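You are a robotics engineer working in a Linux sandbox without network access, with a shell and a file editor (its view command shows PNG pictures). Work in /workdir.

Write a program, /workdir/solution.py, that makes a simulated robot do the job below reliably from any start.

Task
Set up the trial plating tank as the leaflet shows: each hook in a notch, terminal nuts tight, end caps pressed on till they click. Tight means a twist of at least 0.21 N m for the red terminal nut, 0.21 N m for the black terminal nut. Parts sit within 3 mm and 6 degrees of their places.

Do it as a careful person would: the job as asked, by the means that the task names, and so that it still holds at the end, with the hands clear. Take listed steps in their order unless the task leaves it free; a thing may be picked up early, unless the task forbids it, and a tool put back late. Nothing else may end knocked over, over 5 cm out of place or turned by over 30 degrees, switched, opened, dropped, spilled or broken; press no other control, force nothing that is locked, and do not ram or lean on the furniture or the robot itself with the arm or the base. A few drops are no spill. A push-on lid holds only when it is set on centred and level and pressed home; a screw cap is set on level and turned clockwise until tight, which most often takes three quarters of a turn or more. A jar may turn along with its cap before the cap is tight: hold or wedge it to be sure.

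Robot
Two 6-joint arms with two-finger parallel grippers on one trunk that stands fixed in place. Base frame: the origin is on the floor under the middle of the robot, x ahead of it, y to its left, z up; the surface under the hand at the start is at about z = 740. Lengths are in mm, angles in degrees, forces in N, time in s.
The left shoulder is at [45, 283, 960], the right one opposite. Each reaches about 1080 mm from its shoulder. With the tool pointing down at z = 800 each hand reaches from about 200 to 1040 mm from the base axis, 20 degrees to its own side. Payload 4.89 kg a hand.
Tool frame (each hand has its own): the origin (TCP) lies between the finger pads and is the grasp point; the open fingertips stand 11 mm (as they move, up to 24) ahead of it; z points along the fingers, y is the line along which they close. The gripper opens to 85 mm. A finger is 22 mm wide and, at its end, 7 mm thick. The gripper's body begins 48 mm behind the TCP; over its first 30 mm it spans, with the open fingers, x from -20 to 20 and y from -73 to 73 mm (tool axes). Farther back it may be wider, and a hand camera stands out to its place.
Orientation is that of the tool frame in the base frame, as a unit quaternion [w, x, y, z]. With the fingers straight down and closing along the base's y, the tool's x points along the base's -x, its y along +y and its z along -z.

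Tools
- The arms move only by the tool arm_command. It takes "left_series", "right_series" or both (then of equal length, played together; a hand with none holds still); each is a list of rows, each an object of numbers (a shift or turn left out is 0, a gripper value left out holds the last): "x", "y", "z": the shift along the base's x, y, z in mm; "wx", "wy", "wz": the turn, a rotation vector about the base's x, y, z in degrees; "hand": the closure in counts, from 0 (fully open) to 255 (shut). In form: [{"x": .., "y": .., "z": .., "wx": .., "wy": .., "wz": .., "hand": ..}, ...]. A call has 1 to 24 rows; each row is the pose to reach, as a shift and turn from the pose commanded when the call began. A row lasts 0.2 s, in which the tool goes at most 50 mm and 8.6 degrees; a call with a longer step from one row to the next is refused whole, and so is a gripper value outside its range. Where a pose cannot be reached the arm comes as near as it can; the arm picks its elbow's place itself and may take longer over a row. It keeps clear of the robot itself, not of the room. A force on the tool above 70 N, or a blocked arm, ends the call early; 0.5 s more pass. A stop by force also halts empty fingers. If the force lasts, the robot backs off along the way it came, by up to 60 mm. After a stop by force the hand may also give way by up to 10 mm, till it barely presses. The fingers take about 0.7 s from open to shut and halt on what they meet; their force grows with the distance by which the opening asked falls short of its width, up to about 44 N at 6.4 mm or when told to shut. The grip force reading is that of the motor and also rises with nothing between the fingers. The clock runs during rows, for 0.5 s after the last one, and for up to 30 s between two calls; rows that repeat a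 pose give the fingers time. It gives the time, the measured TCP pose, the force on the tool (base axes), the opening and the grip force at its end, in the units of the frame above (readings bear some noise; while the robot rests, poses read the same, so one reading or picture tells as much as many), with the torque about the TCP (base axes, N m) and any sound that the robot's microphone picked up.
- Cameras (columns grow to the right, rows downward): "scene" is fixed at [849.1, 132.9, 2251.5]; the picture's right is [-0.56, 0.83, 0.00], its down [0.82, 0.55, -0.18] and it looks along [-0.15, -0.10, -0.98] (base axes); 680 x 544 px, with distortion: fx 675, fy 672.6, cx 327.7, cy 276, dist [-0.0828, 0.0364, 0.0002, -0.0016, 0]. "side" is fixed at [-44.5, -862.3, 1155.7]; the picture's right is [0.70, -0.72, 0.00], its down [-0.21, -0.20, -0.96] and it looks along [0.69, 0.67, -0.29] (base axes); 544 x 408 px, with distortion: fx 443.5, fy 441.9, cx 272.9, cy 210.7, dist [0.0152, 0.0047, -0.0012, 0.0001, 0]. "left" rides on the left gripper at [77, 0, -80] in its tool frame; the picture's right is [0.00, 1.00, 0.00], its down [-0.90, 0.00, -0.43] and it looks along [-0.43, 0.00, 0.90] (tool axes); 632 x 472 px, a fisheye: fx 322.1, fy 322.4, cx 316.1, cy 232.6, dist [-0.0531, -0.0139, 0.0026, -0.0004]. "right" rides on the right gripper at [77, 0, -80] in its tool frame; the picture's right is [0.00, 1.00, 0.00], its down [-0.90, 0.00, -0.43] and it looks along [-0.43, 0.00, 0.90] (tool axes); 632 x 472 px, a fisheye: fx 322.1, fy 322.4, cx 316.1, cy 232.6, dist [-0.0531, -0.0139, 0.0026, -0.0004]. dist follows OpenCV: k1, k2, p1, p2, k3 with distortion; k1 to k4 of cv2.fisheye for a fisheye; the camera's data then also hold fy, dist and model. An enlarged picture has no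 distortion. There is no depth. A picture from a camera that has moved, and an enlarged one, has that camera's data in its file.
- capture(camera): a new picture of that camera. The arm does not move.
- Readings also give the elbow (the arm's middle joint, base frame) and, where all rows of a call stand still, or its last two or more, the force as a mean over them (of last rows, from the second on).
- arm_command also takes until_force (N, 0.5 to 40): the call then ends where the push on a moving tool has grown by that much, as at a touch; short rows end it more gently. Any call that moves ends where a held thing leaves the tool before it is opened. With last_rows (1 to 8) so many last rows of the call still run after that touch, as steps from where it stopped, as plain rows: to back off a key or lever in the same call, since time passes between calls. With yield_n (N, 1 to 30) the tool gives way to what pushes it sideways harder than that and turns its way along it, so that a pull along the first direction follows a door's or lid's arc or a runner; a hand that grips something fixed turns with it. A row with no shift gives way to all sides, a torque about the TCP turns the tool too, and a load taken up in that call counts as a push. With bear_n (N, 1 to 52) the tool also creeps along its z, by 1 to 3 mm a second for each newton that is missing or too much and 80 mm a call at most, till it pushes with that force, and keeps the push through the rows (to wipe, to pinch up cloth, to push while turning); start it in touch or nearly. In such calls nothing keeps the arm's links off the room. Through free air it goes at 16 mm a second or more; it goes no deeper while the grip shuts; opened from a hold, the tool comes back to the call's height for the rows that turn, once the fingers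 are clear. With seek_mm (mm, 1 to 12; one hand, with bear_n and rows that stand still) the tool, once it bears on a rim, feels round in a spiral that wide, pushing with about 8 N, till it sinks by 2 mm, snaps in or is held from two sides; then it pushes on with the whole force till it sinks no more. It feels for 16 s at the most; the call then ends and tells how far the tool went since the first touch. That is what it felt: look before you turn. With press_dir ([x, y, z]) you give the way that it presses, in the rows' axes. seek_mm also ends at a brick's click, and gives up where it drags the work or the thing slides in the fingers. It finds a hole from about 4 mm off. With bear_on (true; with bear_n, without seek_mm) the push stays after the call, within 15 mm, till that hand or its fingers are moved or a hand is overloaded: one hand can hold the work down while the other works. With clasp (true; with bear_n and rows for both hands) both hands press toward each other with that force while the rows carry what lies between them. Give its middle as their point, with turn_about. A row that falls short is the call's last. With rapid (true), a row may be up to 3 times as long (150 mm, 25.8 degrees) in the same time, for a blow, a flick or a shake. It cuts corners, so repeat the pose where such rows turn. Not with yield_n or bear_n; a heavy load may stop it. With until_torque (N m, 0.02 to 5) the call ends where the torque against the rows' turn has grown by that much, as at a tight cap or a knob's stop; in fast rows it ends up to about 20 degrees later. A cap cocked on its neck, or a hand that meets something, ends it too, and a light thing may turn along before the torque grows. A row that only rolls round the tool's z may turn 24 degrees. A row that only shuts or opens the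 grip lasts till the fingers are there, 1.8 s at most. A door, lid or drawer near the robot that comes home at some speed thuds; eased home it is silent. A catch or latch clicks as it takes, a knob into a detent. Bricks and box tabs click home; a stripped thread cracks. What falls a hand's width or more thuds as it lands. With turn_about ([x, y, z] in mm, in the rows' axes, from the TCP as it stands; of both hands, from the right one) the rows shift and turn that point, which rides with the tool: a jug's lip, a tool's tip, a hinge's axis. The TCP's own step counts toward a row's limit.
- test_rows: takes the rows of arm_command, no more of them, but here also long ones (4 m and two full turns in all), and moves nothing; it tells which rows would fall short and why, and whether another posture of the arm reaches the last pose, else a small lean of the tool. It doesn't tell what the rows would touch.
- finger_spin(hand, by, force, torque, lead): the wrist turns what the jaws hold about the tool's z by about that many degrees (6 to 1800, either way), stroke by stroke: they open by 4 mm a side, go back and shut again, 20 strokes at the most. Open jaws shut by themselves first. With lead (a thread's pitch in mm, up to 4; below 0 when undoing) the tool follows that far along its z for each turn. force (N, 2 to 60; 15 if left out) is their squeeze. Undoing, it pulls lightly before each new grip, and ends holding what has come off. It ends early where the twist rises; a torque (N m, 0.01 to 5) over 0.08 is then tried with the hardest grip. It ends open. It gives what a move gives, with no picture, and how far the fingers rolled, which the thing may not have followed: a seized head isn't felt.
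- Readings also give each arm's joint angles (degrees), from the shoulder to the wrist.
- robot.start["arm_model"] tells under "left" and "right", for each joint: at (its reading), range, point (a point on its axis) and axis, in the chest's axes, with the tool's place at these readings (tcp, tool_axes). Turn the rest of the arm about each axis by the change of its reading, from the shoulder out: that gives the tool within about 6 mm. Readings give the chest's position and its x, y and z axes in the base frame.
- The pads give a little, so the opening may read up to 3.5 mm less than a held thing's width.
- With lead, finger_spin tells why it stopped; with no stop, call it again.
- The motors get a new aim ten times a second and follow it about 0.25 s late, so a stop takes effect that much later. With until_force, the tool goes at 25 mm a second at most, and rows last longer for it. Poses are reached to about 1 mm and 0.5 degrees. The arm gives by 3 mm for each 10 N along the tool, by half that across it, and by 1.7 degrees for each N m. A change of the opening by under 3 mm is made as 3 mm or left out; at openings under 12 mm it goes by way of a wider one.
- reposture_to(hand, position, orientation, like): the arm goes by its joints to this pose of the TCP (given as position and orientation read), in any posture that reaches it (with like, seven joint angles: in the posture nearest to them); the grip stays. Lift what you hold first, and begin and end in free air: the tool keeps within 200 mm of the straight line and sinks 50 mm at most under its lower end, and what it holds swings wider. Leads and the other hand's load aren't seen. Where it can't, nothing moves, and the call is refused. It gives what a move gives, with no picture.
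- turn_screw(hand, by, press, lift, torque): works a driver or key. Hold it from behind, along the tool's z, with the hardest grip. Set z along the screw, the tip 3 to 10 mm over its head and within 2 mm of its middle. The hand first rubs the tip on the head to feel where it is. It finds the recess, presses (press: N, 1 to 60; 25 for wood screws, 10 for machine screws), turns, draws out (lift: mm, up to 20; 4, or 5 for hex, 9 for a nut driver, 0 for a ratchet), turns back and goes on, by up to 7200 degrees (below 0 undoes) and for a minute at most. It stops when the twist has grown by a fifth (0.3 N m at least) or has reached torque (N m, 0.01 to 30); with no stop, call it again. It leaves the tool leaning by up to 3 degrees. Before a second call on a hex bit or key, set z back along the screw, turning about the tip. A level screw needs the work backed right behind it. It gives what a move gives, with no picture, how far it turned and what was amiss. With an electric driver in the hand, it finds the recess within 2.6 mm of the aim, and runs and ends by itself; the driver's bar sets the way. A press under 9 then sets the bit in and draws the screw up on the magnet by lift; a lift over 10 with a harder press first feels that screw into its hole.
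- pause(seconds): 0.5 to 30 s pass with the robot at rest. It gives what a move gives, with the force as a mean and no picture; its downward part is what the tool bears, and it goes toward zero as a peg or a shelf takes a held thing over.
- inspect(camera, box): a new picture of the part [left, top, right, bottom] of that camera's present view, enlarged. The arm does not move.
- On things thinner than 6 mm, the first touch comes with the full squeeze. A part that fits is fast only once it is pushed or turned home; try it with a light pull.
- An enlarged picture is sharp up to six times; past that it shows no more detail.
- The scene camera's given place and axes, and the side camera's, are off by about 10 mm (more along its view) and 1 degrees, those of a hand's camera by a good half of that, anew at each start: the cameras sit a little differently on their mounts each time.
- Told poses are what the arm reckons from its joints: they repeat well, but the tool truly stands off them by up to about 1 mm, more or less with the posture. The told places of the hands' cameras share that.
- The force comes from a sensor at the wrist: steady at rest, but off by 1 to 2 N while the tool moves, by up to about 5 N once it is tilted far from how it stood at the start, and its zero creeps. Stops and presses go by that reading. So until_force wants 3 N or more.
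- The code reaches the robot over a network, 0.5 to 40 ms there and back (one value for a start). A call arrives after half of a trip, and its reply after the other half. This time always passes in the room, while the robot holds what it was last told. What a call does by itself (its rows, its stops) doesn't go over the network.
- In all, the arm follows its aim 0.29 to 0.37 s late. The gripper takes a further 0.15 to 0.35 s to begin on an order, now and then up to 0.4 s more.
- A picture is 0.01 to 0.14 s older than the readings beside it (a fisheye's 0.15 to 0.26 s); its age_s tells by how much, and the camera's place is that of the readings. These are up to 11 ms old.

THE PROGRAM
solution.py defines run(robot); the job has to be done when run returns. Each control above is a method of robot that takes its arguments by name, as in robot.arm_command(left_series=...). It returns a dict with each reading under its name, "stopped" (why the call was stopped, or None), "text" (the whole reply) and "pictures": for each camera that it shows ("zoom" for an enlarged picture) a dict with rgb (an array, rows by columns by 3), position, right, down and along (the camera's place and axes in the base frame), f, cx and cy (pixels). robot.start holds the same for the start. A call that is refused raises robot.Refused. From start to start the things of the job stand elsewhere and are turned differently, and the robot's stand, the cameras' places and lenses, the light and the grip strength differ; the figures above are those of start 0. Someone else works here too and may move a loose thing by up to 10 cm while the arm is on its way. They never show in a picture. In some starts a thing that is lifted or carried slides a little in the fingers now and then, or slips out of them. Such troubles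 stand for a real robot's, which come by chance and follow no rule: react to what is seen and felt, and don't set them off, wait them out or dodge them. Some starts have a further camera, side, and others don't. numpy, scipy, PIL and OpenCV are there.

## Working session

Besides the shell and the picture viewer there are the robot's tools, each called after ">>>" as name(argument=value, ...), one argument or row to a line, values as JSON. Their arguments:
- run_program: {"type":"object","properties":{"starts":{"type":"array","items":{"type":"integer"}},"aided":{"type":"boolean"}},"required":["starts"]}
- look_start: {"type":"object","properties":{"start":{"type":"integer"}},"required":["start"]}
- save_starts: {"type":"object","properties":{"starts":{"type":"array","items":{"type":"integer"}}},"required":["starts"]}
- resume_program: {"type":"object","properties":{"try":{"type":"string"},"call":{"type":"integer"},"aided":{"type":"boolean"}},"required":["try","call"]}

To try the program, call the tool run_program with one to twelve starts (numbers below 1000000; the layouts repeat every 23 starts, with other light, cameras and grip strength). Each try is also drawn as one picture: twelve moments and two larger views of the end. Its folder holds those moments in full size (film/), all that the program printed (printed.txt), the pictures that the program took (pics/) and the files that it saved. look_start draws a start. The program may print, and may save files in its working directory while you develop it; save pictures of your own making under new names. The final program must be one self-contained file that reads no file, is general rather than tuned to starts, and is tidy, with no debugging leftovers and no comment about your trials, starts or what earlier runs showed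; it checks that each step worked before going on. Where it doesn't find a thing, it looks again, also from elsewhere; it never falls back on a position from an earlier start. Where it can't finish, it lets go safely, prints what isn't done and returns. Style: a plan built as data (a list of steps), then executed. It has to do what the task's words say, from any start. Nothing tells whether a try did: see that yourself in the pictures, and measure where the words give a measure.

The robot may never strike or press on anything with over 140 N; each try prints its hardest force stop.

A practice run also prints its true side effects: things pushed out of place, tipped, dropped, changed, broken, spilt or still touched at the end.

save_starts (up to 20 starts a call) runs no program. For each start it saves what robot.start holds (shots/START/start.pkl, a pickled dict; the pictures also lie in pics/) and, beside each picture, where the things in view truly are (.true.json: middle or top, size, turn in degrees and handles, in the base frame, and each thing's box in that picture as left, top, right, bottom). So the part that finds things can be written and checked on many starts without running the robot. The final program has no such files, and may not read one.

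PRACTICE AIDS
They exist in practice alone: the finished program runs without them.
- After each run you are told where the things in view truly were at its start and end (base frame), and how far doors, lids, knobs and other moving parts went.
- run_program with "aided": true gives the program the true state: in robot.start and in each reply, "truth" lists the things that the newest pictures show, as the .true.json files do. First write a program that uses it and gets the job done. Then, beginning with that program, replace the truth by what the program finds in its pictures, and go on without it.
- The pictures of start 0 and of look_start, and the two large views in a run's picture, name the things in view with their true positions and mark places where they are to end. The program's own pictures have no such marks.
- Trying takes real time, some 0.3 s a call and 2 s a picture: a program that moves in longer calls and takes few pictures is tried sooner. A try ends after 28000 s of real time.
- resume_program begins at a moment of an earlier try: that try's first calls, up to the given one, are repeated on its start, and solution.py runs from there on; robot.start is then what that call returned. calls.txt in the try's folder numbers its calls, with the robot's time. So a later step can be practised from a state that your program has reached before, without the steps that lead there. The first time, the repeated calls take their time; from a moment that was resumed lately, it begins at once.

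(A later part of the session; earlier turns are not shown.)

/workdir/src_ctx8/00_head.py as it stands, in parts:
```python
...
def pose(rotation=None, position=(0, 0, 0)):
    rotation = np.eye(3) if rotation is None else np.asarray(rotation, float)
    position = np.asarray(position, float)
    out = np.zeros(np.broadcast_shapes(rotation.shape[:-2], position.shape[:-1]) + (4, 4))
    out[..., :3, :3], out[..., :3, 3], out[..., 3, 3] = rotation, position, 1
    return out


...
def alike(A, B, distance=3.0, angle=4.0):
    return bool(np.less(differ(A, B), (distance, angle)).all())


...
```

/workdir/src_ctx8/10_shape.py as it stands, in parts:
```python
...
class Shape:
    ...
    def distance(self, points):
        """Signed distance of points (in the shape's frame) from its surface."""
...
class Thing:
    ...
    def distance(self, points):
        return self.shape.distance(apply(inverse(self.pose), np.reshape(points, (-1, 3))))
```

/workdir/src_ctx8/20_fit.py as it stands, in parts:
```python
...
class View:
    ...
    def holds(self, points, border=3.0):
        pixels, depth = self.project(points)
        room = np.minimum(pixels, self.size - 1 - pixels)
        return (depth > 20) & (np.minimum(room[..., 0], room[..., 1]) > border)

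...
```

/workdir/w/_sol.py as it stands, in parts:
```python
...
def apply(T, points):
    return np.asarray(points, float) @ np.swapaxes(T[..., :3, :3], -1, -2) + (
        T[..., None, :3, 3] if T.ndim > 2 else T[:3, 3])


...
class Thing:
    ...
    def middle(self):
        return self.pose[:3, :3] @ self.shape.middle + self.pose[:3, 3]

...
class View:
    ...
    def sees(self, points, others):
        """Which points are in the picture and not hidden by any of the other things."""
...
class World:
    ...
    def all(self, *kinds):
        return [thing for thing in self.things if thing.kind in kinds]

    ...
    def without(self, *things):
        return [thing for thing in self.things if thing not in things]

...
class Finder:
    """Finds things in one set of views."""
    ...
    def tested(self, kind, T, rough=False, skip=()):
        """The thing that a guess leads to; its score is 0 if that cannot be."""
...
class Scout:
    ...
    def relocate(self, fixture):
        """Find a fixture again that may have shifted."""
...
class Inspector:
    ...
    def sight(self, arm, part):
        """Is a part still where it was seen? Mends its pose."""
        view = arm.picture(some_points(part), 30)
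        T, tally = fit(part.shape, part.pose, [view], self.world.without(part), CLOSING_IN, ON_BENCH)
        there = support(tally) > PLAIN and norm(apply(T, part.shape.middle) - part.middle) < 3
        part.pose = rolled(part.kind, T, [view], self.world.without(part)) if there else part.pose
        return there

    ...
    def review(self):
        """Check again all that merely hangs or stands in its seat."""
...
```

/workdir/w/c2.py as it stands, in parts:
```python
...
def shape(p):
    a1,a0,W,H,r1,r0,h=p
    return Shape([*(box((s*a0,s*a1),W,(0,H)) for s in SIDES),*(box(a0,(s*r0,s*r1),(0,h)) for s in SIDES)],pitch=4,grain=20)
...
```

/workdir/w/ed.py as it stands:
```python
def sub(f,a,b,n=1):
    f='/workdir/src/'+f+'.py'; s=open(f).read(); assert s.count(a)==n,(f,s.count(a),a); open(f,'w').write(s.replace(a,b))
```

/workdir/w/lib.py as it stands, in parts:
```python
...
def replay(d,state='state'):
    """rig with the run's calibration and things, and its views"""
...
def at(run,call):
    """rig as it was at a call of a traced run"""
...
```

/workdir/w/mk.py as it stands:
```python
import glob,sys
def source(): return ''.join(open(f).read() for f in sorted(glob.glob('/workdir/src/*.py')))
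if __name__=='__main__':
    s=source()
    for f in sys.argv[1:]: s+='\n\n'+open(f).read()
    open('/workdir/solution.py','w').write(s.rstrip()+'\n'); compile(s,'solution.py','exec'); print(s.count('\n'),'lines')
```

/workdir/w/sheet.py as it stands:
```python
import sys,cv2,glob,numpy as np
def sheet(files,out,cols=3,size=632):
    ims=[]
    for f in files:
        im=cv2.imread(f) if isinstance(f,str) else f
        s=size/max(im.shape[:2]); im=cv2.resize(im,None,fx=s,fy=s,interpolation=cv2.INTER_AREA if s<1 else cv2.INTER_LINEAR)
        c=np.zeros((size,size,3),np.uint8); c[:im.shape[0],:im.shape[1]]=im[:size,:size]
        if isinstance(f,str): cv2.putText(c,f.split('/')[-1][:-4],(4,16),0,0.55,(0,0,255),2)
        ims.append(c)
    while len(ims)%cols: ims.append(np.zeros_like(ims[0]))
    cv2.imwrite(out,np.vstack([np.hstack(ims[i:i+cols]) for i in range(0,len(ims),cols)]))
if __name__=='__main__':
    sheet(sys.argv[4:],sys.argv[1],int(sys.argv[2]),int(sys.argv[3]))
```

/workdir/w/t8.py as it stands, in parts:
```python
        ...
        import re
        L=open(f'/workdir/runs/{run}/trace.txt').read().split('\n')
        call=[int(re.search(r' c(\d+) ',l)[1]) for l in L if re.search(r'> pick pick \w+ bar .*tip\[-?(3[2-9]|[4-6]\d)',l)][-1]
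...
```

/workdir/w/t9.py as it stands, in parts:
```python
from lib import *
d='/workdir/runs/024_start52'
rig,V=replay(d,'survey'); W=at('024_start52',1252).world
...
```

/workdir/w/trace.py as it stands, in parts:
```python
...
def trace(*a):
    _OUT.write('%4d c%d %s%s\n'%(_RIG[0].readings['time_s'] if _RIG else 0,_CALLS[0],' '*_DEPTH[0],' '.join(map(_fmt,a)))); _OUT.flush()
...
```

```bash
cd /workdir; ls runs | tail -30; ls runs/024_start52 | head -30; cat w/x1.py; cat w/trace.py | head -120
```

```text
021_start5
021_start7
021_start8
022_start29
022_start32
022_start33
022_start34
022_start35
022_start36
022_start37
022_start38
022_start39
022_start42
022_start43
022_start45
023_start42
024_start40
024_start41
024_start44
024_start46
024_start47
024_start48
024_start49
024_start50
024_start51
024_start52
024_start53
024_start54
025_start41
026_start41
calls.txt
film
film.png
log.json
n001_c316.jpg
n002_c327.jpg
n003_c382.jpg
n004_c391.jpg
n005_c396.jpg
n006_c407.jpg
n007_c412.jpg
n008_c420.jpg
n009_c427.jpg
n010_c444.jpg
n011_c455.jpg
n012_c462.jpg
n013_c471.jpg
n014_c476.jpg
n015_c487.jpg
n016_c492.jpg
n017_c501.jpg
n018_c507.jpg
n019_c516.jpg
n020_c521.jpg
n021_c529.jpg
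n022_c534.jpg
n023_c543.jpg
n024_c548.jpg
n025_c559.jpg
n026_c579.jpg

_survey=Scout.survey
def _cached(self):
    import os
    rig=self.rig; f='/workdir/cache/%s.pkl'%_key(rig.robot.start); _RIG[:]=[rig]
    if os.path.exists(f):
        S=_pickle.load(open(f,'rb'))
        for a,c in zip(rig.arms,S['cal']): a.mount,a.zeros=c
        rig.world.things=[Thing(k,SHAPES[k],T,sc) for k,T,sc,_ in S['things']]; rig.world.top=S['top']; rig.world.clutter=cKDTree(S['clutter'])
    else:
        _survey(self); dump(rig,f[:-4])
    dump(rig,'survey'); trace('missing',str(self.missing()))
Scout.survey=_cached
_run=run
def run(robot):
    try: _run(robot)
    except Exception: trace(_tb.format_exc()); print(_tb.format_exc()[-400:])
    dump(_RIG[0]); print(int(_time.time()-_T0),int(_time.process_time()),_CALLS[0],len(_LOG['views'])); trace('END')
# ---- dev tracing (never in the final program)
import json as _json, time as _time, pickle as _pickle, traceback as _tb
_LOG=dict(views=[]); _OUT=open('trace.txt','w'); _T0=_time.time(); _RIG=[]; _DEPTH=[0]; _TAG=['over']; _CALLS=[0]
def _fmt(v):
    if isinstance(v,Thing): return '<%s %s z%s s%.2f>'%(v.kind,np.round(v.middle).astype(int).tolist() if v.pose is not None else '',np.round(v.pose[:3,2],2).tolist(),v.score)
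    if isinstance(v,Move): return _desc(v)
    if isinstance(v,Arm): return v.name
    if isinstance(v,np.ndarray): return str(np.round(v[:3,3],1).tolist()) if v.shape==(4,4) else str(np.round(v,2).tolist()) if v.size<7 else 'arr'
    if isinstance(v,(list,tuple)): return '['+' '.join(map(_fmt,v))+']' if len(v)<8 and not any(isinstance(x,View) for x in v) else 'n%d'%len(v)
    if isinstance(v,(float,np.floating)): return '%.2f'%v
    if isinstance(v,(str,int,bool,np.bool_,type(None))): return str(v)
    return getattr(v,'label',type(v).__name__)
def trace(*a):
    _OUT.write('%4d c%d %s%s\n'%(_RIG[0].readings['time_s'] if _RIG else 0,_CALLS[0],' '*_DEPTH[0],' '.join(map(_fmt,a)))); _OUT.flush()
def _wrap(cls,name,before=True):
    f=getattr(cls,name)
    def g(self,*a,**k):
        if before: trace('>',name,*a)
        _DEPTH[0]+=1
        try: r=f(self,*a,**k)
        except Setback as e: _DEPTH[0]-=1; trace('!',name,str(e)); raise
        _DEPTH[0]-=1
        if r is not None and (before or len(r)): trace('=',name,r)
        return r
    setattr(cls,name,g)
_pic=Arm.picture
def _picture(self,*a,**k):
    v=_pic(self,*a,**k); _CALLS[0]+=1
    _LOG['views'].append(dict(hand=self.name,tag='over' if not a else 'close',pos=self.reading('position').tolist(),opening=self.opening,call=_CALLS[0])); return v
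Arm.picture=_picture
_call=Rig.call
def _rcall(self,name,**k):
    if not _RIG: _RIG.append(self)
    r=_call(self,name,**k); _CALLS[0]+=1
    if r['stopped'] and 'until_force' not in k: trace('STOPPED',name,str(r['stopped']))
    return r
Rig.call=_rcall
def dump(rig,name='state'):
    _json.dump(_LOG,open('log.json','w'))
    _pickle.dump(dict(things=[(t.kind,t.pose,t.score,getattr(t.seat,'label',None)) for t in rig.world.things],top=rig.world.top,cal=[(a.mount,a.zeros) for a in rig.arms],clutter=None if rig.world.clutter is None else rig.world.clutter.data),open(name+'.pkl','wb'))
for _n in ('confirm','comb','search'): _wrap(Scout,_n)
_wrap(Finder,'find',False)

def _desc(m):
    if not m.action: return 'NONE'
    h=m.hold; tip=h[:3,3]+h[:3,2]*finger_reach(m.width)
    return f"{m.action} {m.part.kind} {m.arm.name[0]} c{m.cost:.1f} w{m.width:.0f} tip{tip.round().astype(int).tolist()} rel{tilt_of(h):.0f} tilt{tilt_of(m.pose@h):.0f} at{m.pose[:3,3].round().astype(int).tolist()}"+(f" drop{m.drop}" if m.drop else '')+(' narrow' if m.gape<GAPE else '')
_NOTES=[0]
def note(view,items):
    im=view.rgb[:,:,::-1].copy()
    for k,(shape,T) in enumerate(items):
        p,_=visible_edges(shape,T,view)
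        for q in view.project(apply(T,p))[0]: cv2.circle(im,tuple((q*16).astype(int)),14,[(255,0,255),(0,255,0)][k%2],-1,cv2.LINE_AA,4)
    _NOTES[0]+=1; cv2.imwrite('n%03d_c%d.jpg'%(_NOTES[0],_CALLS[0]),im); trace('note',_NOTES[0])
def _key(start): return '%d_%d_%d'%(start['left_position'][0]*10,start['right_position'][1]*10,start['pictures']['scene']['position'][0]*10)
def surveyed(robot):
    import os
    rig=Rig(robot); scout=Scout(rig); f='/workdir/cache/%s.pkl'%_key(robot.start); _RIG.append(rig)
    if os.path.exists(f):
        S=_pickle.load(open(f,'rb'))
        for a,c in zip(rig.arms,S['cal']): a.mount,a.zeros=c
        rig.world.things=[Thing(k,SHAPES[k],T,sc) for k,T,sc,_ in S['things']]; rig.world.top=S['top']; rig.world.clutter=cKDTree(S['clutter'])
    else:
        scout.survey(); dump(rig,f[:-4])
    dump(rig,'survey')
    return rig,scout
for _n in ('pick','hand_over','put_down','seat','slide','look_again'): _wrap(Worker,_n)
_wrap(Scout,'relocate'); _wrap(Inspector,'review')
_SUP=[]; _support=support
def support(t): v=_support(t); _SUP.append(v); return v
def _d(A,B): D=inverse(A)@B; return np.r_[D[:3,3],rotvec(D[:3,:3])].round(1)
def _notes(views,items):
    ims=[]
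    for view in views[:4]:
        im=view.rgb[:,:,::-1].copy()
        for k,(shape,T) in enumerate(items):
            p,_=visible_edges(shape,T,view)
            for q in view.project(apply(T,p))[0]: cv2.circle(im,tuple((q*16).astype(int)),14,[(255,0,255),(0,255,0)][k%2],-1,cv2.LINE_AA,4)
        ims.append(cv2.copyMakeBorder(im,0,max(0,700-im.shape[0]),0,0,0)[:700])
    _NOTES[0]+=1; cv2.imwrite('n%03d_c%d.jpg'%(_NOTES[0],_CALLS[0]),np.hstack(ims)); return 'n%d'%_NOTES[0]
def _spy(cls,name,report,pre=lambda *a,**k:None):
    f=getattr(cls,name)
    def g(self,*a,**k):
        n=len(_SUP); before=pre(*a,**k); r=f(self,*a,**k); trace(name,*report(self,r,before,_SUP[n:],*a,**k)); return r
    setattr(cls,name,g)
_LASTV=[]
_pic2=Arm.picture
def _picture2(self,*a,**k): v=_pic2(self,*a,**k); _LASTV[:]=[v]; return v
Arm.picture=_picture2
_spy(Inspector,'sight',lambda s,r,b,u,arm,part:(r,u[0],_d(b,part.pose)[:3],_notes(_LASTV,[(part.shape,part.pose)])),lambda arm,part:part.pose)
_spy(Inspector,'unshifted',lambda s,r,b,u,arm:(r,u[0],arm.opening,_notes(_LASTV,[(arm.held.shape,arm.load.pose)])))
_spy(Inspector,'gauge',lambda s,r,b,u,arm,views,*g:(len(views),u[0],max(u),_d(b,arm.load.pose),_notes(views,[(arm.held.shape,arm.load.pose)])),lambda arm,*a:arm.load.pose)
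_spy(Inspector,'align',lambda s,r,b,u,views,base,spot:(u[0],None if r is None else (apply(r,spot)-spot)[:2].round(1),[(v.eye-e)[:2].round(1) for v,e in zip(views[1:2],b[1:])]),lambda views,*a:[v.eye.copy() for v in views])
_sits=Inspector.sits; _LASTS=[]
def _sits2(self,T,step): _LASTS[:]=[T,_d(self.world.tank.pose@shift(*step.place),T)]; return _sits(self,T,step)
Inspector.sits=_sits2
_spy(Inspector,'shows_seated',lambda s,r,b,u,part,views:(r,u[-1],_LASTS[1] if _LASTS else '',_notes(views,[(part.shape,_LASTS[0] if _LASTS else part.pose)])),lambda *a:_LASTS.clear())
_spy(Worker,'lower',lambda s,r,b,u,arm,seat,step,drop:(r,arm.reading('ft_force').round(1)))
_spy(Worker,'tighten',lambda s,r,b,u,arm,seat,least:(_d(seat,arm.load.pose)[:3],))
_rcall2=Rig.call
def _rcall3(self,name,**k):
    r=_rcall2(self,name,**k)
    if r.get('heard'): trace('HEARD',str(r['heard']))
    if 'until_force' in k and r['stopped'] and 'was asked' not in r['stopped']: trace('STOPPED',str(r['stopped']))
    if name=='finger_spin': trace('spin',r['fingers rolled'])
    return r
Rig.call=_rcall3
_SNAP=open('snaps.pkl','wb'); _SIG=[None]
def _td(t): return dict(kind=t.kind,pose=t.pose,score=t.score,seat=PLAN.index(t.seat) if t.seat else None,failed=list(t.failed),rests=t.rests,home=t.home)
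_rcall4=Rig.call
def _rcall5(self,name,**k):
    r=_rcall4(self,name,**k)
    s=dict(call=_CALLS[0],name=name,opts={a:b for a,b in k.items() if 'series' not in a},readings={a:b for a,b in r.items() if a not in('pictures','text','truth')},arms=[(a.held and _td(a.held),a.grip,a.width,a.firm) for a in self.arms])
    sig=[(id(t),t.pose.tobytes(),id(t.seat),len(t.failed)) for t in self.world.things]
    if sig!=_SIG[0]: _SIG[0]=sig; s['things']=[_td(t) for t in self.world.things]
    _pickle.dump(s,_SNAP); _SNAP.flush(); return r
Rig.call=_rcall5
_cr=Arm.creep
def _creep(self,T,force,step=5.0):
    r=_cr(self,T,force,step)
```

```bash
cd /workdir; cat w/lib.py | cut -c1-220; python3 w/tr.py '024_start52' 13 16 | cut -c1-900
```

```text
import glob,json,pickle,sys,time,os,types
sys.path.insert(0,'/workdir/w')
import mk
open('/workdir/w/_sol.py','w').write(mk.source())
from _sol import *
import _sol as sol
from sheet import sheet
np.set_printoptions(precision=2,suppress=True,linewidth=170)
def loadview(f,arm,pos,opening=85):
    j=json.load(open(f[:-3]+'json')); j['rgb']=cv2.imread(f)[:,:,::-1].copy(); v=View(j,arm.name,pose(frame(j['along'],j['right'])@MOUNT[:3,:3].T,pos)); v.name=f
    v.blinds=[Thing('fingers',finger_shape(opening),None)]; arm.place(v); return v
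def draw(v,things,others=(),crop=None,up=1):
    im=v.rgb[:,:,::-1].copy(); im=cv2.resize(im,None,fx=up,fy=up,interpolation=cv2.INTER_CUBIC); allp=[]
    for k,t in enumerate(things):
        p,_=visible_edges(t.shape,t.pose,v,[o for o in others if o is not t])
        px=(v.project(apply(t.pose,p))[0]+0.5)*up-0.5; allp+=list(px)
        for q in px: cv2.circle(im,tuple((q*16).astype(int)),20,[(255,0,255),(0,255,0),(255,128,0),(0,0,255)][k%4],-1,cv2.LINE_AA,4)
    if crop and allp:
        a=np.array(allp); c=(a.min(0)+a.max(0))/2; h=int((a.max(0)-a.min(0)).max()/2*1.15+10)
        im=cv2.getRectSubPix(im,(2*h,2*h),tuple(map(float,c)))
    return im
def truth(s):
    seen={}
    for f in glob.glob(f'/workdir/shots/{s%23}/pics/*.true.json'):
        for th in json.load(open(f))['things']: seen[(th['name'],tuple(th['centre']))]=th
    return list(seen.values())
class FakeRobot:
    def __init__(s,k): s.start=pickle.load(open(f'/workdir/shots/{k%23}/start.pkl','rb'))
def startof(d): return int(d.rstrip('/').split('start')[-1])
def loadrun(d):
    """uncalibrated views of a survey run: rig, overview views, finger views"""
    rig=Rig(FakeRobot(startof(d))); fs=sorted(glob.glob(d+'/pics/*zoom.png'),key=lambda f:int(os.path.basename(f).split('_')[0]))
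    if os.path.exists(d+'/log.json'): meta=json.load(open(d+'/log.json'))['views']
    else: meta=[dict(hand=m[0],tag='over',opening=85,pos=m[1][0]) for m in pickle.load(open(d+'/views.pkl','rb'))]
    out={}
    for f,m in zip(fs,meta):
        v=loadview(f,rig.arms[m['hand']=='left'],m['pos'],m['opening']); v.meta=m; out.setdefault(m['tag'],[]).append(v)
    return rig,out
def plot_lines(L,W,things=(),out='w/a.png',x=(330,1130),y=(-750,600),s=1.4,pts=None):
    im=np.full((int((x[1]-x[0])*s),int((y[1]-y[0])*s),3),255,np.uint8)
    P=lambda X:(np.stack([y[1]-X[...,1],x[1]-X[...,0]],-1)*s*16).astype(int)
    for X,w in zip(L,W):
        c=cv2.applyColorMap(np.uint8([[np.clip((X[:,2].mean()-735)/160*255,0,255)]]),cv2.COLORMAP_TURBO)[0,0].tolist(); p=P(X)
        cv2.line(im,tuple(p[0]),tuple(p[1]),c,1,cv2.LINE_AA,4)
    if pts is not None:
        for p in P(pts): cv2.circle(im,tuple(p),16,(0,160,0),-1,cv2.LINE_AA,4)
    for t in things:
        for p in P(apply(t.pose,t.shape.points)): cv2.circle(im,tuple(p),10,(255,0,255),-1,cv2.LINE_AA,4)
        cv2.putText(im,'%s %.2f'%(t.kind[:7],t.score),tuple(P(t.middle)//16),0,0.4,(0,0,0),1)
    if out: cv2.imwrite(out,im)
    return im

def prepared(d):
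    """calibrated overview with its lines (cached)"""
    rig,V=loadrun(d); views=V['over']
    if not os.path.exists(d+'/prep.pkl'):
        calibrate(rig.arms,views); L,W=raise_lines(views,BENCH); pickle.dump(([(a.mount,a.zeros) for a in rig.arms],L,W),open(d+'/prep.pkl','wb'))
    cal,L,W=pickle.load(open(d+'/prep.pkl','rb'))
    for a,c in zip(rig.arms,cal): a.mount,a.zeros=c
    for vs in V.values():
        for v in vs: rig.arms[v.hand=='left'].place(v)
    return rig,V,L,W
def load_things(rig,d,drop=()):
    rig.world.things=[Thing(k,SHAPES[k],T,s) for k,T,s in pickle.load(open(d+'/things.pkl','rb')) if k not in drop]; rig.world.top=rig.world.tank.pose[2,3]
def replay(d,state='state'):
    """rig with the run's calibration and things, and its views"""
    rig,V=loadrun(d); S=pickle.load(open(d+'/'+state+'.pkl','rb'))
    for a,c in zip(rig.arms,S['cal']): a.mount,a.zeros=c
    for vs in V.values():
        for v in vs: rig.arms[v.hand=='left'].place(v)
    rig.world.things=[Thing(k,SHAPES[k],T,s) for k,T,s,_ in S['things']]; rig.world.top=S['top']
    rig.world.clutter=None if S['clutter'] is None else cKDTree(S['clutter'])
    V['all']=sorted(sum(V.values(),[]),key=lambda v:v.meta['call'])
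    return rig,V
NAMES={'trial tank':'tank','nickel anode':'anode','brass test panel':'panel','immersion heater':'heater','stem thermometer':'thermometer','red terminal nut':'red nut','end cap':'cap','black terminal nut':'black nut'}
def compare(world,s):
    out=[]
    for th in truth(s):
        k=NAMES.get(th['name'],th['name']); c=[t for t in world.all(k)]
        if not c: out.append(f'{k}:MISSING {th["centre"]}'); continue
        t=min(c,key=lambda t:norm(t.middle-th['centre'])); e=norm(t.middle-th['centre']); ti=angle_between(t.pose[:3,2],EZ)-th['tilt']
        if e>3 or abs(ti)>6: out.append(f"{k}{th['centre']} tilt {th['tilt']}: off {e:.0f} {ti:.0f}")
    return out
def surveyof(s): return [d for d in sorted(glob.glob(f'/workdir/runs/01[12]_start{s}'))][-1]
def keyof(start): return '%d_%d_%d'%(start['left_position'][0]*10,start['right_position'][1]*10,start['pictures']['scene']['position'][0]*10)
def world_of(s):
    rig=Rig(FakeRobot(s)); f=f'/workdir/cache/{keyof(rig.robot.start)}.pkl'; S=pickle.load(open(f if os.path.exists(f) else surveyof(s)+'/state.pkl','rb'))
    for a,c in zip(rig.arms,S['cal']): a.mount,a.zeros=c
    rig.world.things=[Thing(k,SHAPES[k],T,sc) for k,T,sc,_ in S['things']]; rig.world.top=S['top']; rig.world.clutter=cKDTree(S['clutter']); return rig
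def place_arm(arm,T,opening=None):
    r=arm.rig.readings=dict(arm.rig.readings); r[arm.name+'_position']=T[:3,3]; r[arm.name+'_orientation']=Rotation.from_matrix(T[:3,:3]).as_quat(scalar_first=True)
    if opening is not None: r[arm.name+'_opening']=opening
def at(run,call):
    """rig as it was at a call of a traced run"""
    d=glob.glob('/workdir/runs/'+run)[0]; rig=Rig(FakeRobot(startof(d))); f=open(d+'/snaps.pkl','rb'); S=None
    while True:
        try: s=pickle.load(f)
        except EOFError: break
        if s['call']>call: break
        if 'things' in s: S=s
        last=s
    base=pickle.load(open(d+'/survey.pkl','rb')); rig.world.top=base['top']; rig.world.clutter=cKDTree(base['clutter'])
    def mk(t): return Thing(t['kind'],SHAPES[t['kind']],t['pose'],t['score'],None if t['seat'] is None else PLAN[t['seat']],False,t['failed'],t['rests'],t['home'])
    rig.world.things=[mk(t) for t in S['things']]; rig.readings=last['readings']
    for a,c,h in zip(rig.arms,base['cal'],last['arms']):
        a.mount,a.zeros=c; a.held=None if h[0] is None else mk(h[0]); a.grip,a.width,a.firm=h[1:]
    return rig
024_start52  #13 k<sight F 0.12 n67>(cf(comb)[[<panel [1007,-412,760] z[0.01,-0.98,-0.19] s0.64>]] no) SLIDErack(reloc)(cf) kr(cf) kh<g2 0.71 0.72 [-0.1,-2.7,-0.6,2.6,-0.6,1.8] n73>s<al 0.45 [0.0,0.4]>2, #14 k<shut 2.00><g2 0.02 0.50 [6.8,-56.4,-31.3,41.0,2.9,5.8] n78>r(cf(comb)[[<panel [578,149,760] z[0.96,-0.22,-0.19] s0.68>]] no) k<c1178 stopped in row 9 (right hand): the held thing left the tool; the commanded pose is now the measured one><c1178 the right arm was stopped in row 9 (right hand): the held thing left the tool; the commanded pose is now the m><LOAD right 0.00 2.00 <panel [578,149,800] z[0.95,-0.22,-0.2] s0.00>>(SEARCH)(comb)[[<panel [575,150,760] z[0.95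,-0.24,-0.19] s0.60>]] khs-0, #15 k<t8:71>(cf)<c1266 the fingers did not get hold of the anode> k<t8:74>(cf)<c1282 the fingers did not get hold of the anode> k<t8:57>(cf)<c1300 the fingers did not get hold of the anode> khs
```

```bash
cd /workdir; export OMP_NUM_THREADS=1 OPENBLAS_NUM_THREADS=1; cat > w/q1.py <<'E'
from lib import *
d='/workdir/runs/024_start52'
rig,V=replay(d,'survey')
views=V['all']
calls=np.array([v.meta['call'] for v in views])
import re
L=open(d+'/trace.txt').read().splitlines()
cs=[int(l.split()[1][1:]) for l in L if '= confirm True' in l]
for c in cs:
    r=at('024_start52',c)
    vs=[v for v in views if c-14<v.meta['call']<=c][-3:]
    if len(vs)<3: continue
    rack=r.world.all('rack')[0]; pts=apply(rack.pose,rack.shape.points[::7])
    n=sum(v.sees(pts,r.world.without(rack)).mean()>0.25 for v in vs)
    if n>2: print(c,n,rack.middle.round(),round(Finder(r.world,vs).tested('rack',rack.pose,True,(rack,)).score,2))
    else: print(c,n)
E
cd w && python3 q1.py
```

```text
126 0
136 0
146 0
155 0
165 0
174 0
184 0
193 0
202 0
211 0
575 0
666 0
877 0
1030 0
1061 0
1266 0
1282 0
1300 0
1367 0
1395 0
1529 0
```

```bash
cd /workdir; export OMP_NUM_THREADS=1 OPENBLAS_NUM_THREADS=1; cat > w/q1.py <<'E'
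from lib import *
d='/workdir/runs/024_start52'
rig,V=replay(d,'survey')
views=V['all']
L=open(d+'/trace.txt').read().splitlines()
cs=[(int(l.split()[1][1:]),L[i-1][:90]) for i,l in enumerate(L) if '= confirm True' in l]
for c,l in cs[10:]:
    r=at('024_start52',c)
    vs=[v for v in views if c-14<v.meta['call']<=c][-3:]
    if len(vs)<3: continue
    rack=r.world.all('rack')[0]; pts=apply(rack.pose,rack.shape.points[::7])
    print(c,[round(v.sees(pts,r.world.without(rack)).mean(),2) for v in vs],[round(v.holds(pts).mean(),2) for v in vs],rack.middle.round(),round(Finder(r.world,vs).tested('rack',rack.pose,True,(rack,)).score,2),l)
E
cd w && python3 q1.py; grep -n "def sees" -A14 ../src/20_fit.py ../src/10_shape.py ../src/00_head.py; grep -n "def tested" -A22 ../src/55_detect.py
```

```text
575 [np.float64(0.0), np.float64(0.0), np.float64(0.0)] [np.float64(0.0), np.float64(0.0), np.float64(0.0)] [ 900. -270.  797.] 0.0  961 c566  > confirm <anode bar [546, 225, 747] z[-0.0, 0.0, 1.0] s0.61>
666 [np.float64(0.0), np.float64(0.0), np.float64(0.0)] [np.float64(0.0), np.float64(0.0), np.float64(0.0)] [ 900. -270.  797.] 0.0 1289 c657  > confirm <black nut [547, 225, 750] z[-0.0, 0.0, 1.0] s0.61>
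877 [np.float64(0.0), np.float64(0.0), np.float64(0.0)] [np.float64(0.0), np.float64(0.0), np.float64(0.0)] [ 900. -270.  797.] 0.0 2016 c868  > confirm <cap [572, 150, 749] z[-0.0, -0.0, 1.0] s0.61>
1030 [np.float64(0.02), np.float64(0.13), np.float64(0.09)] [np.float64(0.02), np.float64(0.14), np.float64(0.12)] [ 897. -379.  796.] 0.65 2298 c1021  > confirm <panel [1007, -412, 760] z[0.01, -0.98, -0.19] s0.64>
1061 [np.float64(0.0), np.float64(0.0), np.float64(0.0)] [np.float64(0.0), np.float64(0.0), np.float64(0.0)] [ 897. -379.  796.] 0.0 2356 c1052  > confirm <panel [572, 150, 744] z[-0.14, -0.96, 0.22] s0.66>
1266 [np.float64(0.02), np.float64(0.02), np.float64(0.05)] [np.float64(0.02), np.float64(0.02), np.float64(0.05)] [ 897. -379.  796.] 0.0 2748 c1257  > confirm <anode [769, -327, 744] z[-0.33, -0.92, 0.2] s0.72>
1282 [np.float64(0.05), np.float64(0.02), np.float64(0.05)] [np.float64(0.05), np.float64(0.02), np.float64(0.05)] [ 897. -379.  796.] 0.0 2772 c1275  > confirm <anode [769, -326, 744] z[-0.34, -0.92, 0.22] s0.74>
1300 [np.float64(0.0), np.float64(0.08), np.float64(0.0)] [np.float64(0.0), np.float64(0.08), np.float64(0.0)] [ 897. -379.  796.] 0.0 2796 c1291  > confirm <anode [769, -326, 743] z[-0.34, -0.92, 0.21] s0.77>
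1367 [np.float64(0.0), np.float64(0.08), np.float64(0.0)] [np.float64(0.0), np.float64(0.08), np.float64(0.0)] [ 897. -379.  796.] 0.0 2922 c1358  > confirm <anode [769, -326, 744] z[-0.33, -0.92, 0.21] s0.72>
1395 [np.float64(0.0), np.float64(0.0), np.float64(0.0)] [np.float64(0.0), np.float64(0.0), np.float64(0.0)] [ 897. -379.  796.] 0.0 2968 c1386  > confirm <anode [496, 0, 744] z[0.36, -0.91, 0.22] s0.72>
1529 [np.float64(0.0), np.float64(0.0), np.float64(0.0)] [np.float64(0.0), np.float64(0.0), np.float64(0.0)] [ 897. -379.  796.] 0.0 3206 c1520  > confirm <anode [496, 1, 744] z[0.76, -0.61, 0.23] s0.73>
../src/20_fit.py:34:    def sees(self, points, others):
../src/20_fit.py-35-        """Which points are in the picture and not hidden by any of the other things."""
../src/20_fit.py-36-        seen = self.holds(points)
../src/20_fit.py-37-        if not seen.any():
../src/20_fit.py-38-            return seen
../src/20_fit.py-39-        middle = points[seen].mean(0)
../src/20_fit.py-40-        reach, others = norm(points[seen] - middle).max(), [*self.blinds, *others]
../src/20_fit.py-41-        poses, bounds = np.array([other.pose for other in others]), np.array([other.shape.bounds for other in others])
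../src/20_fit.py-42-        ends = (np.array([middle, self.eye]) - poses[:, None, :3, 3]) @ poses[:, :3, :3]
../src/20_fit.py-43-        a, b = ((bounds[:, k] + pad - ends[:, 0]) / (ends[:, 1] - ends[:, 0] + 1e-9) for k, pad in enumerate((-reach, reach)))
../src/20_fit.py-44-        for k in np.nonzero(np.minimum(a, b).max(1, initial=0) < np.maximum(a, b).min(1, initial=1))[0]:
../src/20_fit.py-45-            seen[seen] = ~others[k].shape.hides((points[seen] - poses[k, :3, 3]) @ poses[k, :3, :3], ends[k, 1])
../src/20_fit.py-46-        return seen
../src/20_fit.py-47-
../src/20_fit.py-48-    def lab(self):
236:    def tested(self, kind, T, rough=False, skip=()):
237-        """The thing that a guess leads to; its score is 0 if that cannot be."""
238-        shape, others = SHAPES[kind], self.world.without(*skip)
239-        views = self.showing(shape, T, others, 4 if rough else 12)
240-        slack = (20, 20, 5, 0.05, 0.05, 30) if kind in FIXTURES else FREE
241-        thin = max(1, len(shape.points) // (70 if rough else 500))
242-        if rough and (kind in SMALL or kind in INSTRUMENTS and T[2, 2] < -0.999):
243-            T = slid(shape, T, views, others)
244-        T, tally = fit(shape, T, views, others, (3, 1.5, 0.8) if rough else (2, 1.2, 0.7, 0.5), slack, thin=thin)
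245-        if kind in SMALL + ("thermometer", "air pipe") and abs(T[2, 2]) < 0.95:
246-            T = pose(frame(T[:3, 2], cross(EZ, T[:3, 2])), T[:3, 3])
247-        T = T if rough else rolled(kind, T, views[:6], others)
248-        sound = len(views) > 1 and self.possible(kind, T[None], 2.5, skip)[0]
249-        sound = sound and (kind in FIXTURES or tint_of(apply(T, shape.cores), views, others) in TINTS[kind])
250-        thing = Thing(kind, shape, T, support(tally) * sound * (1.3 if kind == "thermometer" else 1))
251-        if sound and kind in NUTS and T[2, 2] < 0.6:
252-            boss = apply(T, 6.5 * bearing(np.arange(0, 360, 45)) - 0.1 * EZ)
253-            thing.score += 0.09 if tint_of(boss, views, others + [thing]) in ("brass", "copper") else -0.09
254-        return thing
255-
256-    def best_twin(self, kinds, T, skip=()):
257-        found = [self.tested(kind, twin, False, skip) for kind in kinds for twin in twins(kind, T)
258-                 if self.possible(kind, twin[None], 6, skip)[0]]
```

```bash
cd /workdir/w; cat > e1.py <<'E'
from ed import sub
sub('60_scout','''        self.relocate(self.world.tank)
        for part in self.world.loose:
            self.confirm(part, False)
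''','''        self.relocate(self.world.tank)
        self.mind_rack()
        for part in self.world.loose:
            self.confirm(part, False)
''')
sub('60_scout','''    def confirm(self, thing, comb=True):''','''    def mind_rack(self, place=None):
        """Find the rack again, unless it is far from the place of concern. It is light; if it has been pushed, it must go back."""
        for rack in self.world.all("rack"):
            before = rack.pose
            if place is None or rack.distance(place)[0] < 120:
                with suppress(Setback):
                    self.relocate(rack)
            if rack.home is None and not alike(before, rack.pose, 25, 15):
                rack.home = before

    def confirm(self, thing, comb=True):''')
sub('80_work','''        if not self.inspector.sight(arm, part) and not part.confirmed:
            part.confirmed = self.scout.confirm(part)
            return
''','''        if not self.inspector.sight(arm, part) and not part.confirmed:
            part.confirmed = self.scout.confirm(part)
            if not (part.confirmed and alike(part.pose, move.pose, 8, 180)):
                self.scout.mind_rack(move.pose[:3, 3])
            return
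''')
sub('80_work','''            if not arm.held:
                self.scout.confirm(part)
            raise
''','''            if not arm.held:
                self.scout.mind_rack(part.middle)
                self.scout.confirm(part)
            raise
''')
sub('90_job','''            worker.inspector.review()
''','''            worker.inspector.review()
            scout.mind_rack()
''')
E
python3 e1.py; grep -n "def alike" -B8 -A6 ../src/00_head.py; grep -n "def distance" -A8 ../src/10_shape.py; grep -n "class Move" -A16 ../src/70_grips.py; grep -n "def picking" -A40 ../src/70_grips.py
```

```text
110-    return np.degrees(np.arccos(np.clip(dot(unit(a), unit(b)), -1, 1)))
111-
112-
113-def differ(A, B):
114-    """How far apart two poses are: the shift and the turn."""
115-    return norm(A[:3, 3] - B[:3, 3]), norm(rotvec(A[:3, :3] @ B[:3, :3].T))
116-
117-
118:def alike(A, B, distance=3.0, angle=4.0):
119-    return bool(np.less(differ(A, B), (distance, angle)).all())
120-
121-
122-def between(A, B, step=8.0, step_angle=4.0):
123-    """Poses along the straight way from A to B, without A."""
124-    d, w = B[:3, 3] - A[:3, 3], rotvec(B[:3, :3] @ A[:3, :3].T)
76:    def distance(self, points):
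77-        """Signed distance of points (in the shape's frame) from its surface."""
78-        p = np.asarray(points, np.float32)
79-        x, y, z = p[..., 0], p[..., 1], p[..., 2]
80-        best = np.full(p.shape[:-1], 1e6, np.float32)
81-        gaps = [[np.abs(v - float(lo + hi) / 2) - float(hi - lo) / 2 for v, lo, hi in zip((x, y, z), *b)]
82-                for b in self.boxes]
83-        gaps += [[np.hypot(x - cx, y - cy) - r, np.abs(z - (z0 + z1) / 2) - (z1 - z0) / 2]
84-                 for cx, cy, z0, z1, _, r in self.drums.tolist()]
--
146:    def distance(self, points):
147-        return self.shape.distance(apply(inverse(self.pose), np.reshape(points, (-1, 3))))
148-
149-
150:class Move:
151-    """What to do next with a part: pick, seat, pass, rest or slide it. The part is to be at the pose,
152-    and the arm's tool at the hold, its fingers open by gape more than the width."""
153-    cost: float
154-    action: str = None
155-    part: Thing = None
156-    arm: Arm = None
157-    pose: np.ndarray = None
158-    hold: np.ndarray = None
159-    width: float = 0.0
160-    gape: float = GAPE
161-    drop: float = 0.0
162-    way_out: np.ndarray = None
163-    skewed: bool = False
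164-
165-
166-NO_MOVE = Move(np.inf)
440:    def picking(self):
441-        """The best way to pick the part up from where it lies."""
442-        tools, best, tried, onwards = self.part.pose @ self.holds, NO_MOVE, [], {}
443-        numbers = np.nonzero((tilt_of(tools) < 80) & (np.abs(tools[:, 2, 1]) < 0.6))[0]
444-        numbers = numbers[np.argsort(self.costs[numbers] + self.mistrust(self.holds[numbers]))]
445-        least_onward = np.where(self.suits(self.holds, self.widths), 0, PASS_COST) if self.step else np.full(len(tools), REST_COST)
446-        for batch in np.array_split(numbers, len(numbers) // 3000 + 1):
447-            options = [] if best.action else self.approaches(batch)
448-            for cost, arm, k, gape in sorted(options, key=lambda option: option[0] + least_onward[option[2]]):
449-                hold, width = self.holds[k], self.widths[k]
450-                if cost + least_onward[k] >= best.cost or len(tried) > 100:
451-                    break
452-                if not opens_round(self.part.shape, hold[None], width + gape, 1)[0] or any(
453-                        one is arm and dot(hold[:3, :3], other[:3, :3]).min() > 0.99 and norm(hold[:3, 3] - other[:3, 3]) < 9
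454-                        for one, other in tried):
455-                    continue
456-                likeness = arm, *inverse(hold)[:3, 2 * (self.part.kind in SMALL):].round(1).flat
457-                if likeness not in onwards:
458-                    onwards[likeness] = self.onward(arm, hold, width, best.cost - cost).cost
459-                    tried += [(arm, hold)] * bool(np.isfinite(onwards[likeness]))
460-                if cost + onwards[likeness] < best.cost:
461-                    extra, way_out = self.way_out(arm, hold, width)
462-                    best = cheapest([best, Move(cost + onwards[likeness] + extra, "pick", self.part, arm, self.part.pose, hold,
463-                                                width, gape, way_out=way_out, skewed=self.skewed)])
464-        return best
465-
466-
```

```bash
cd /workdir; python3 w/mk.py w/trace.py w/x1.py && python3 -c "import ast;ast.parse(open('solution.py').read())"; df -h /workdir | tail -1; du -sh runs
```

```text
3038 lines
/dev/vda        252G  9.2G   73G  12% /
7.6G	runs
```

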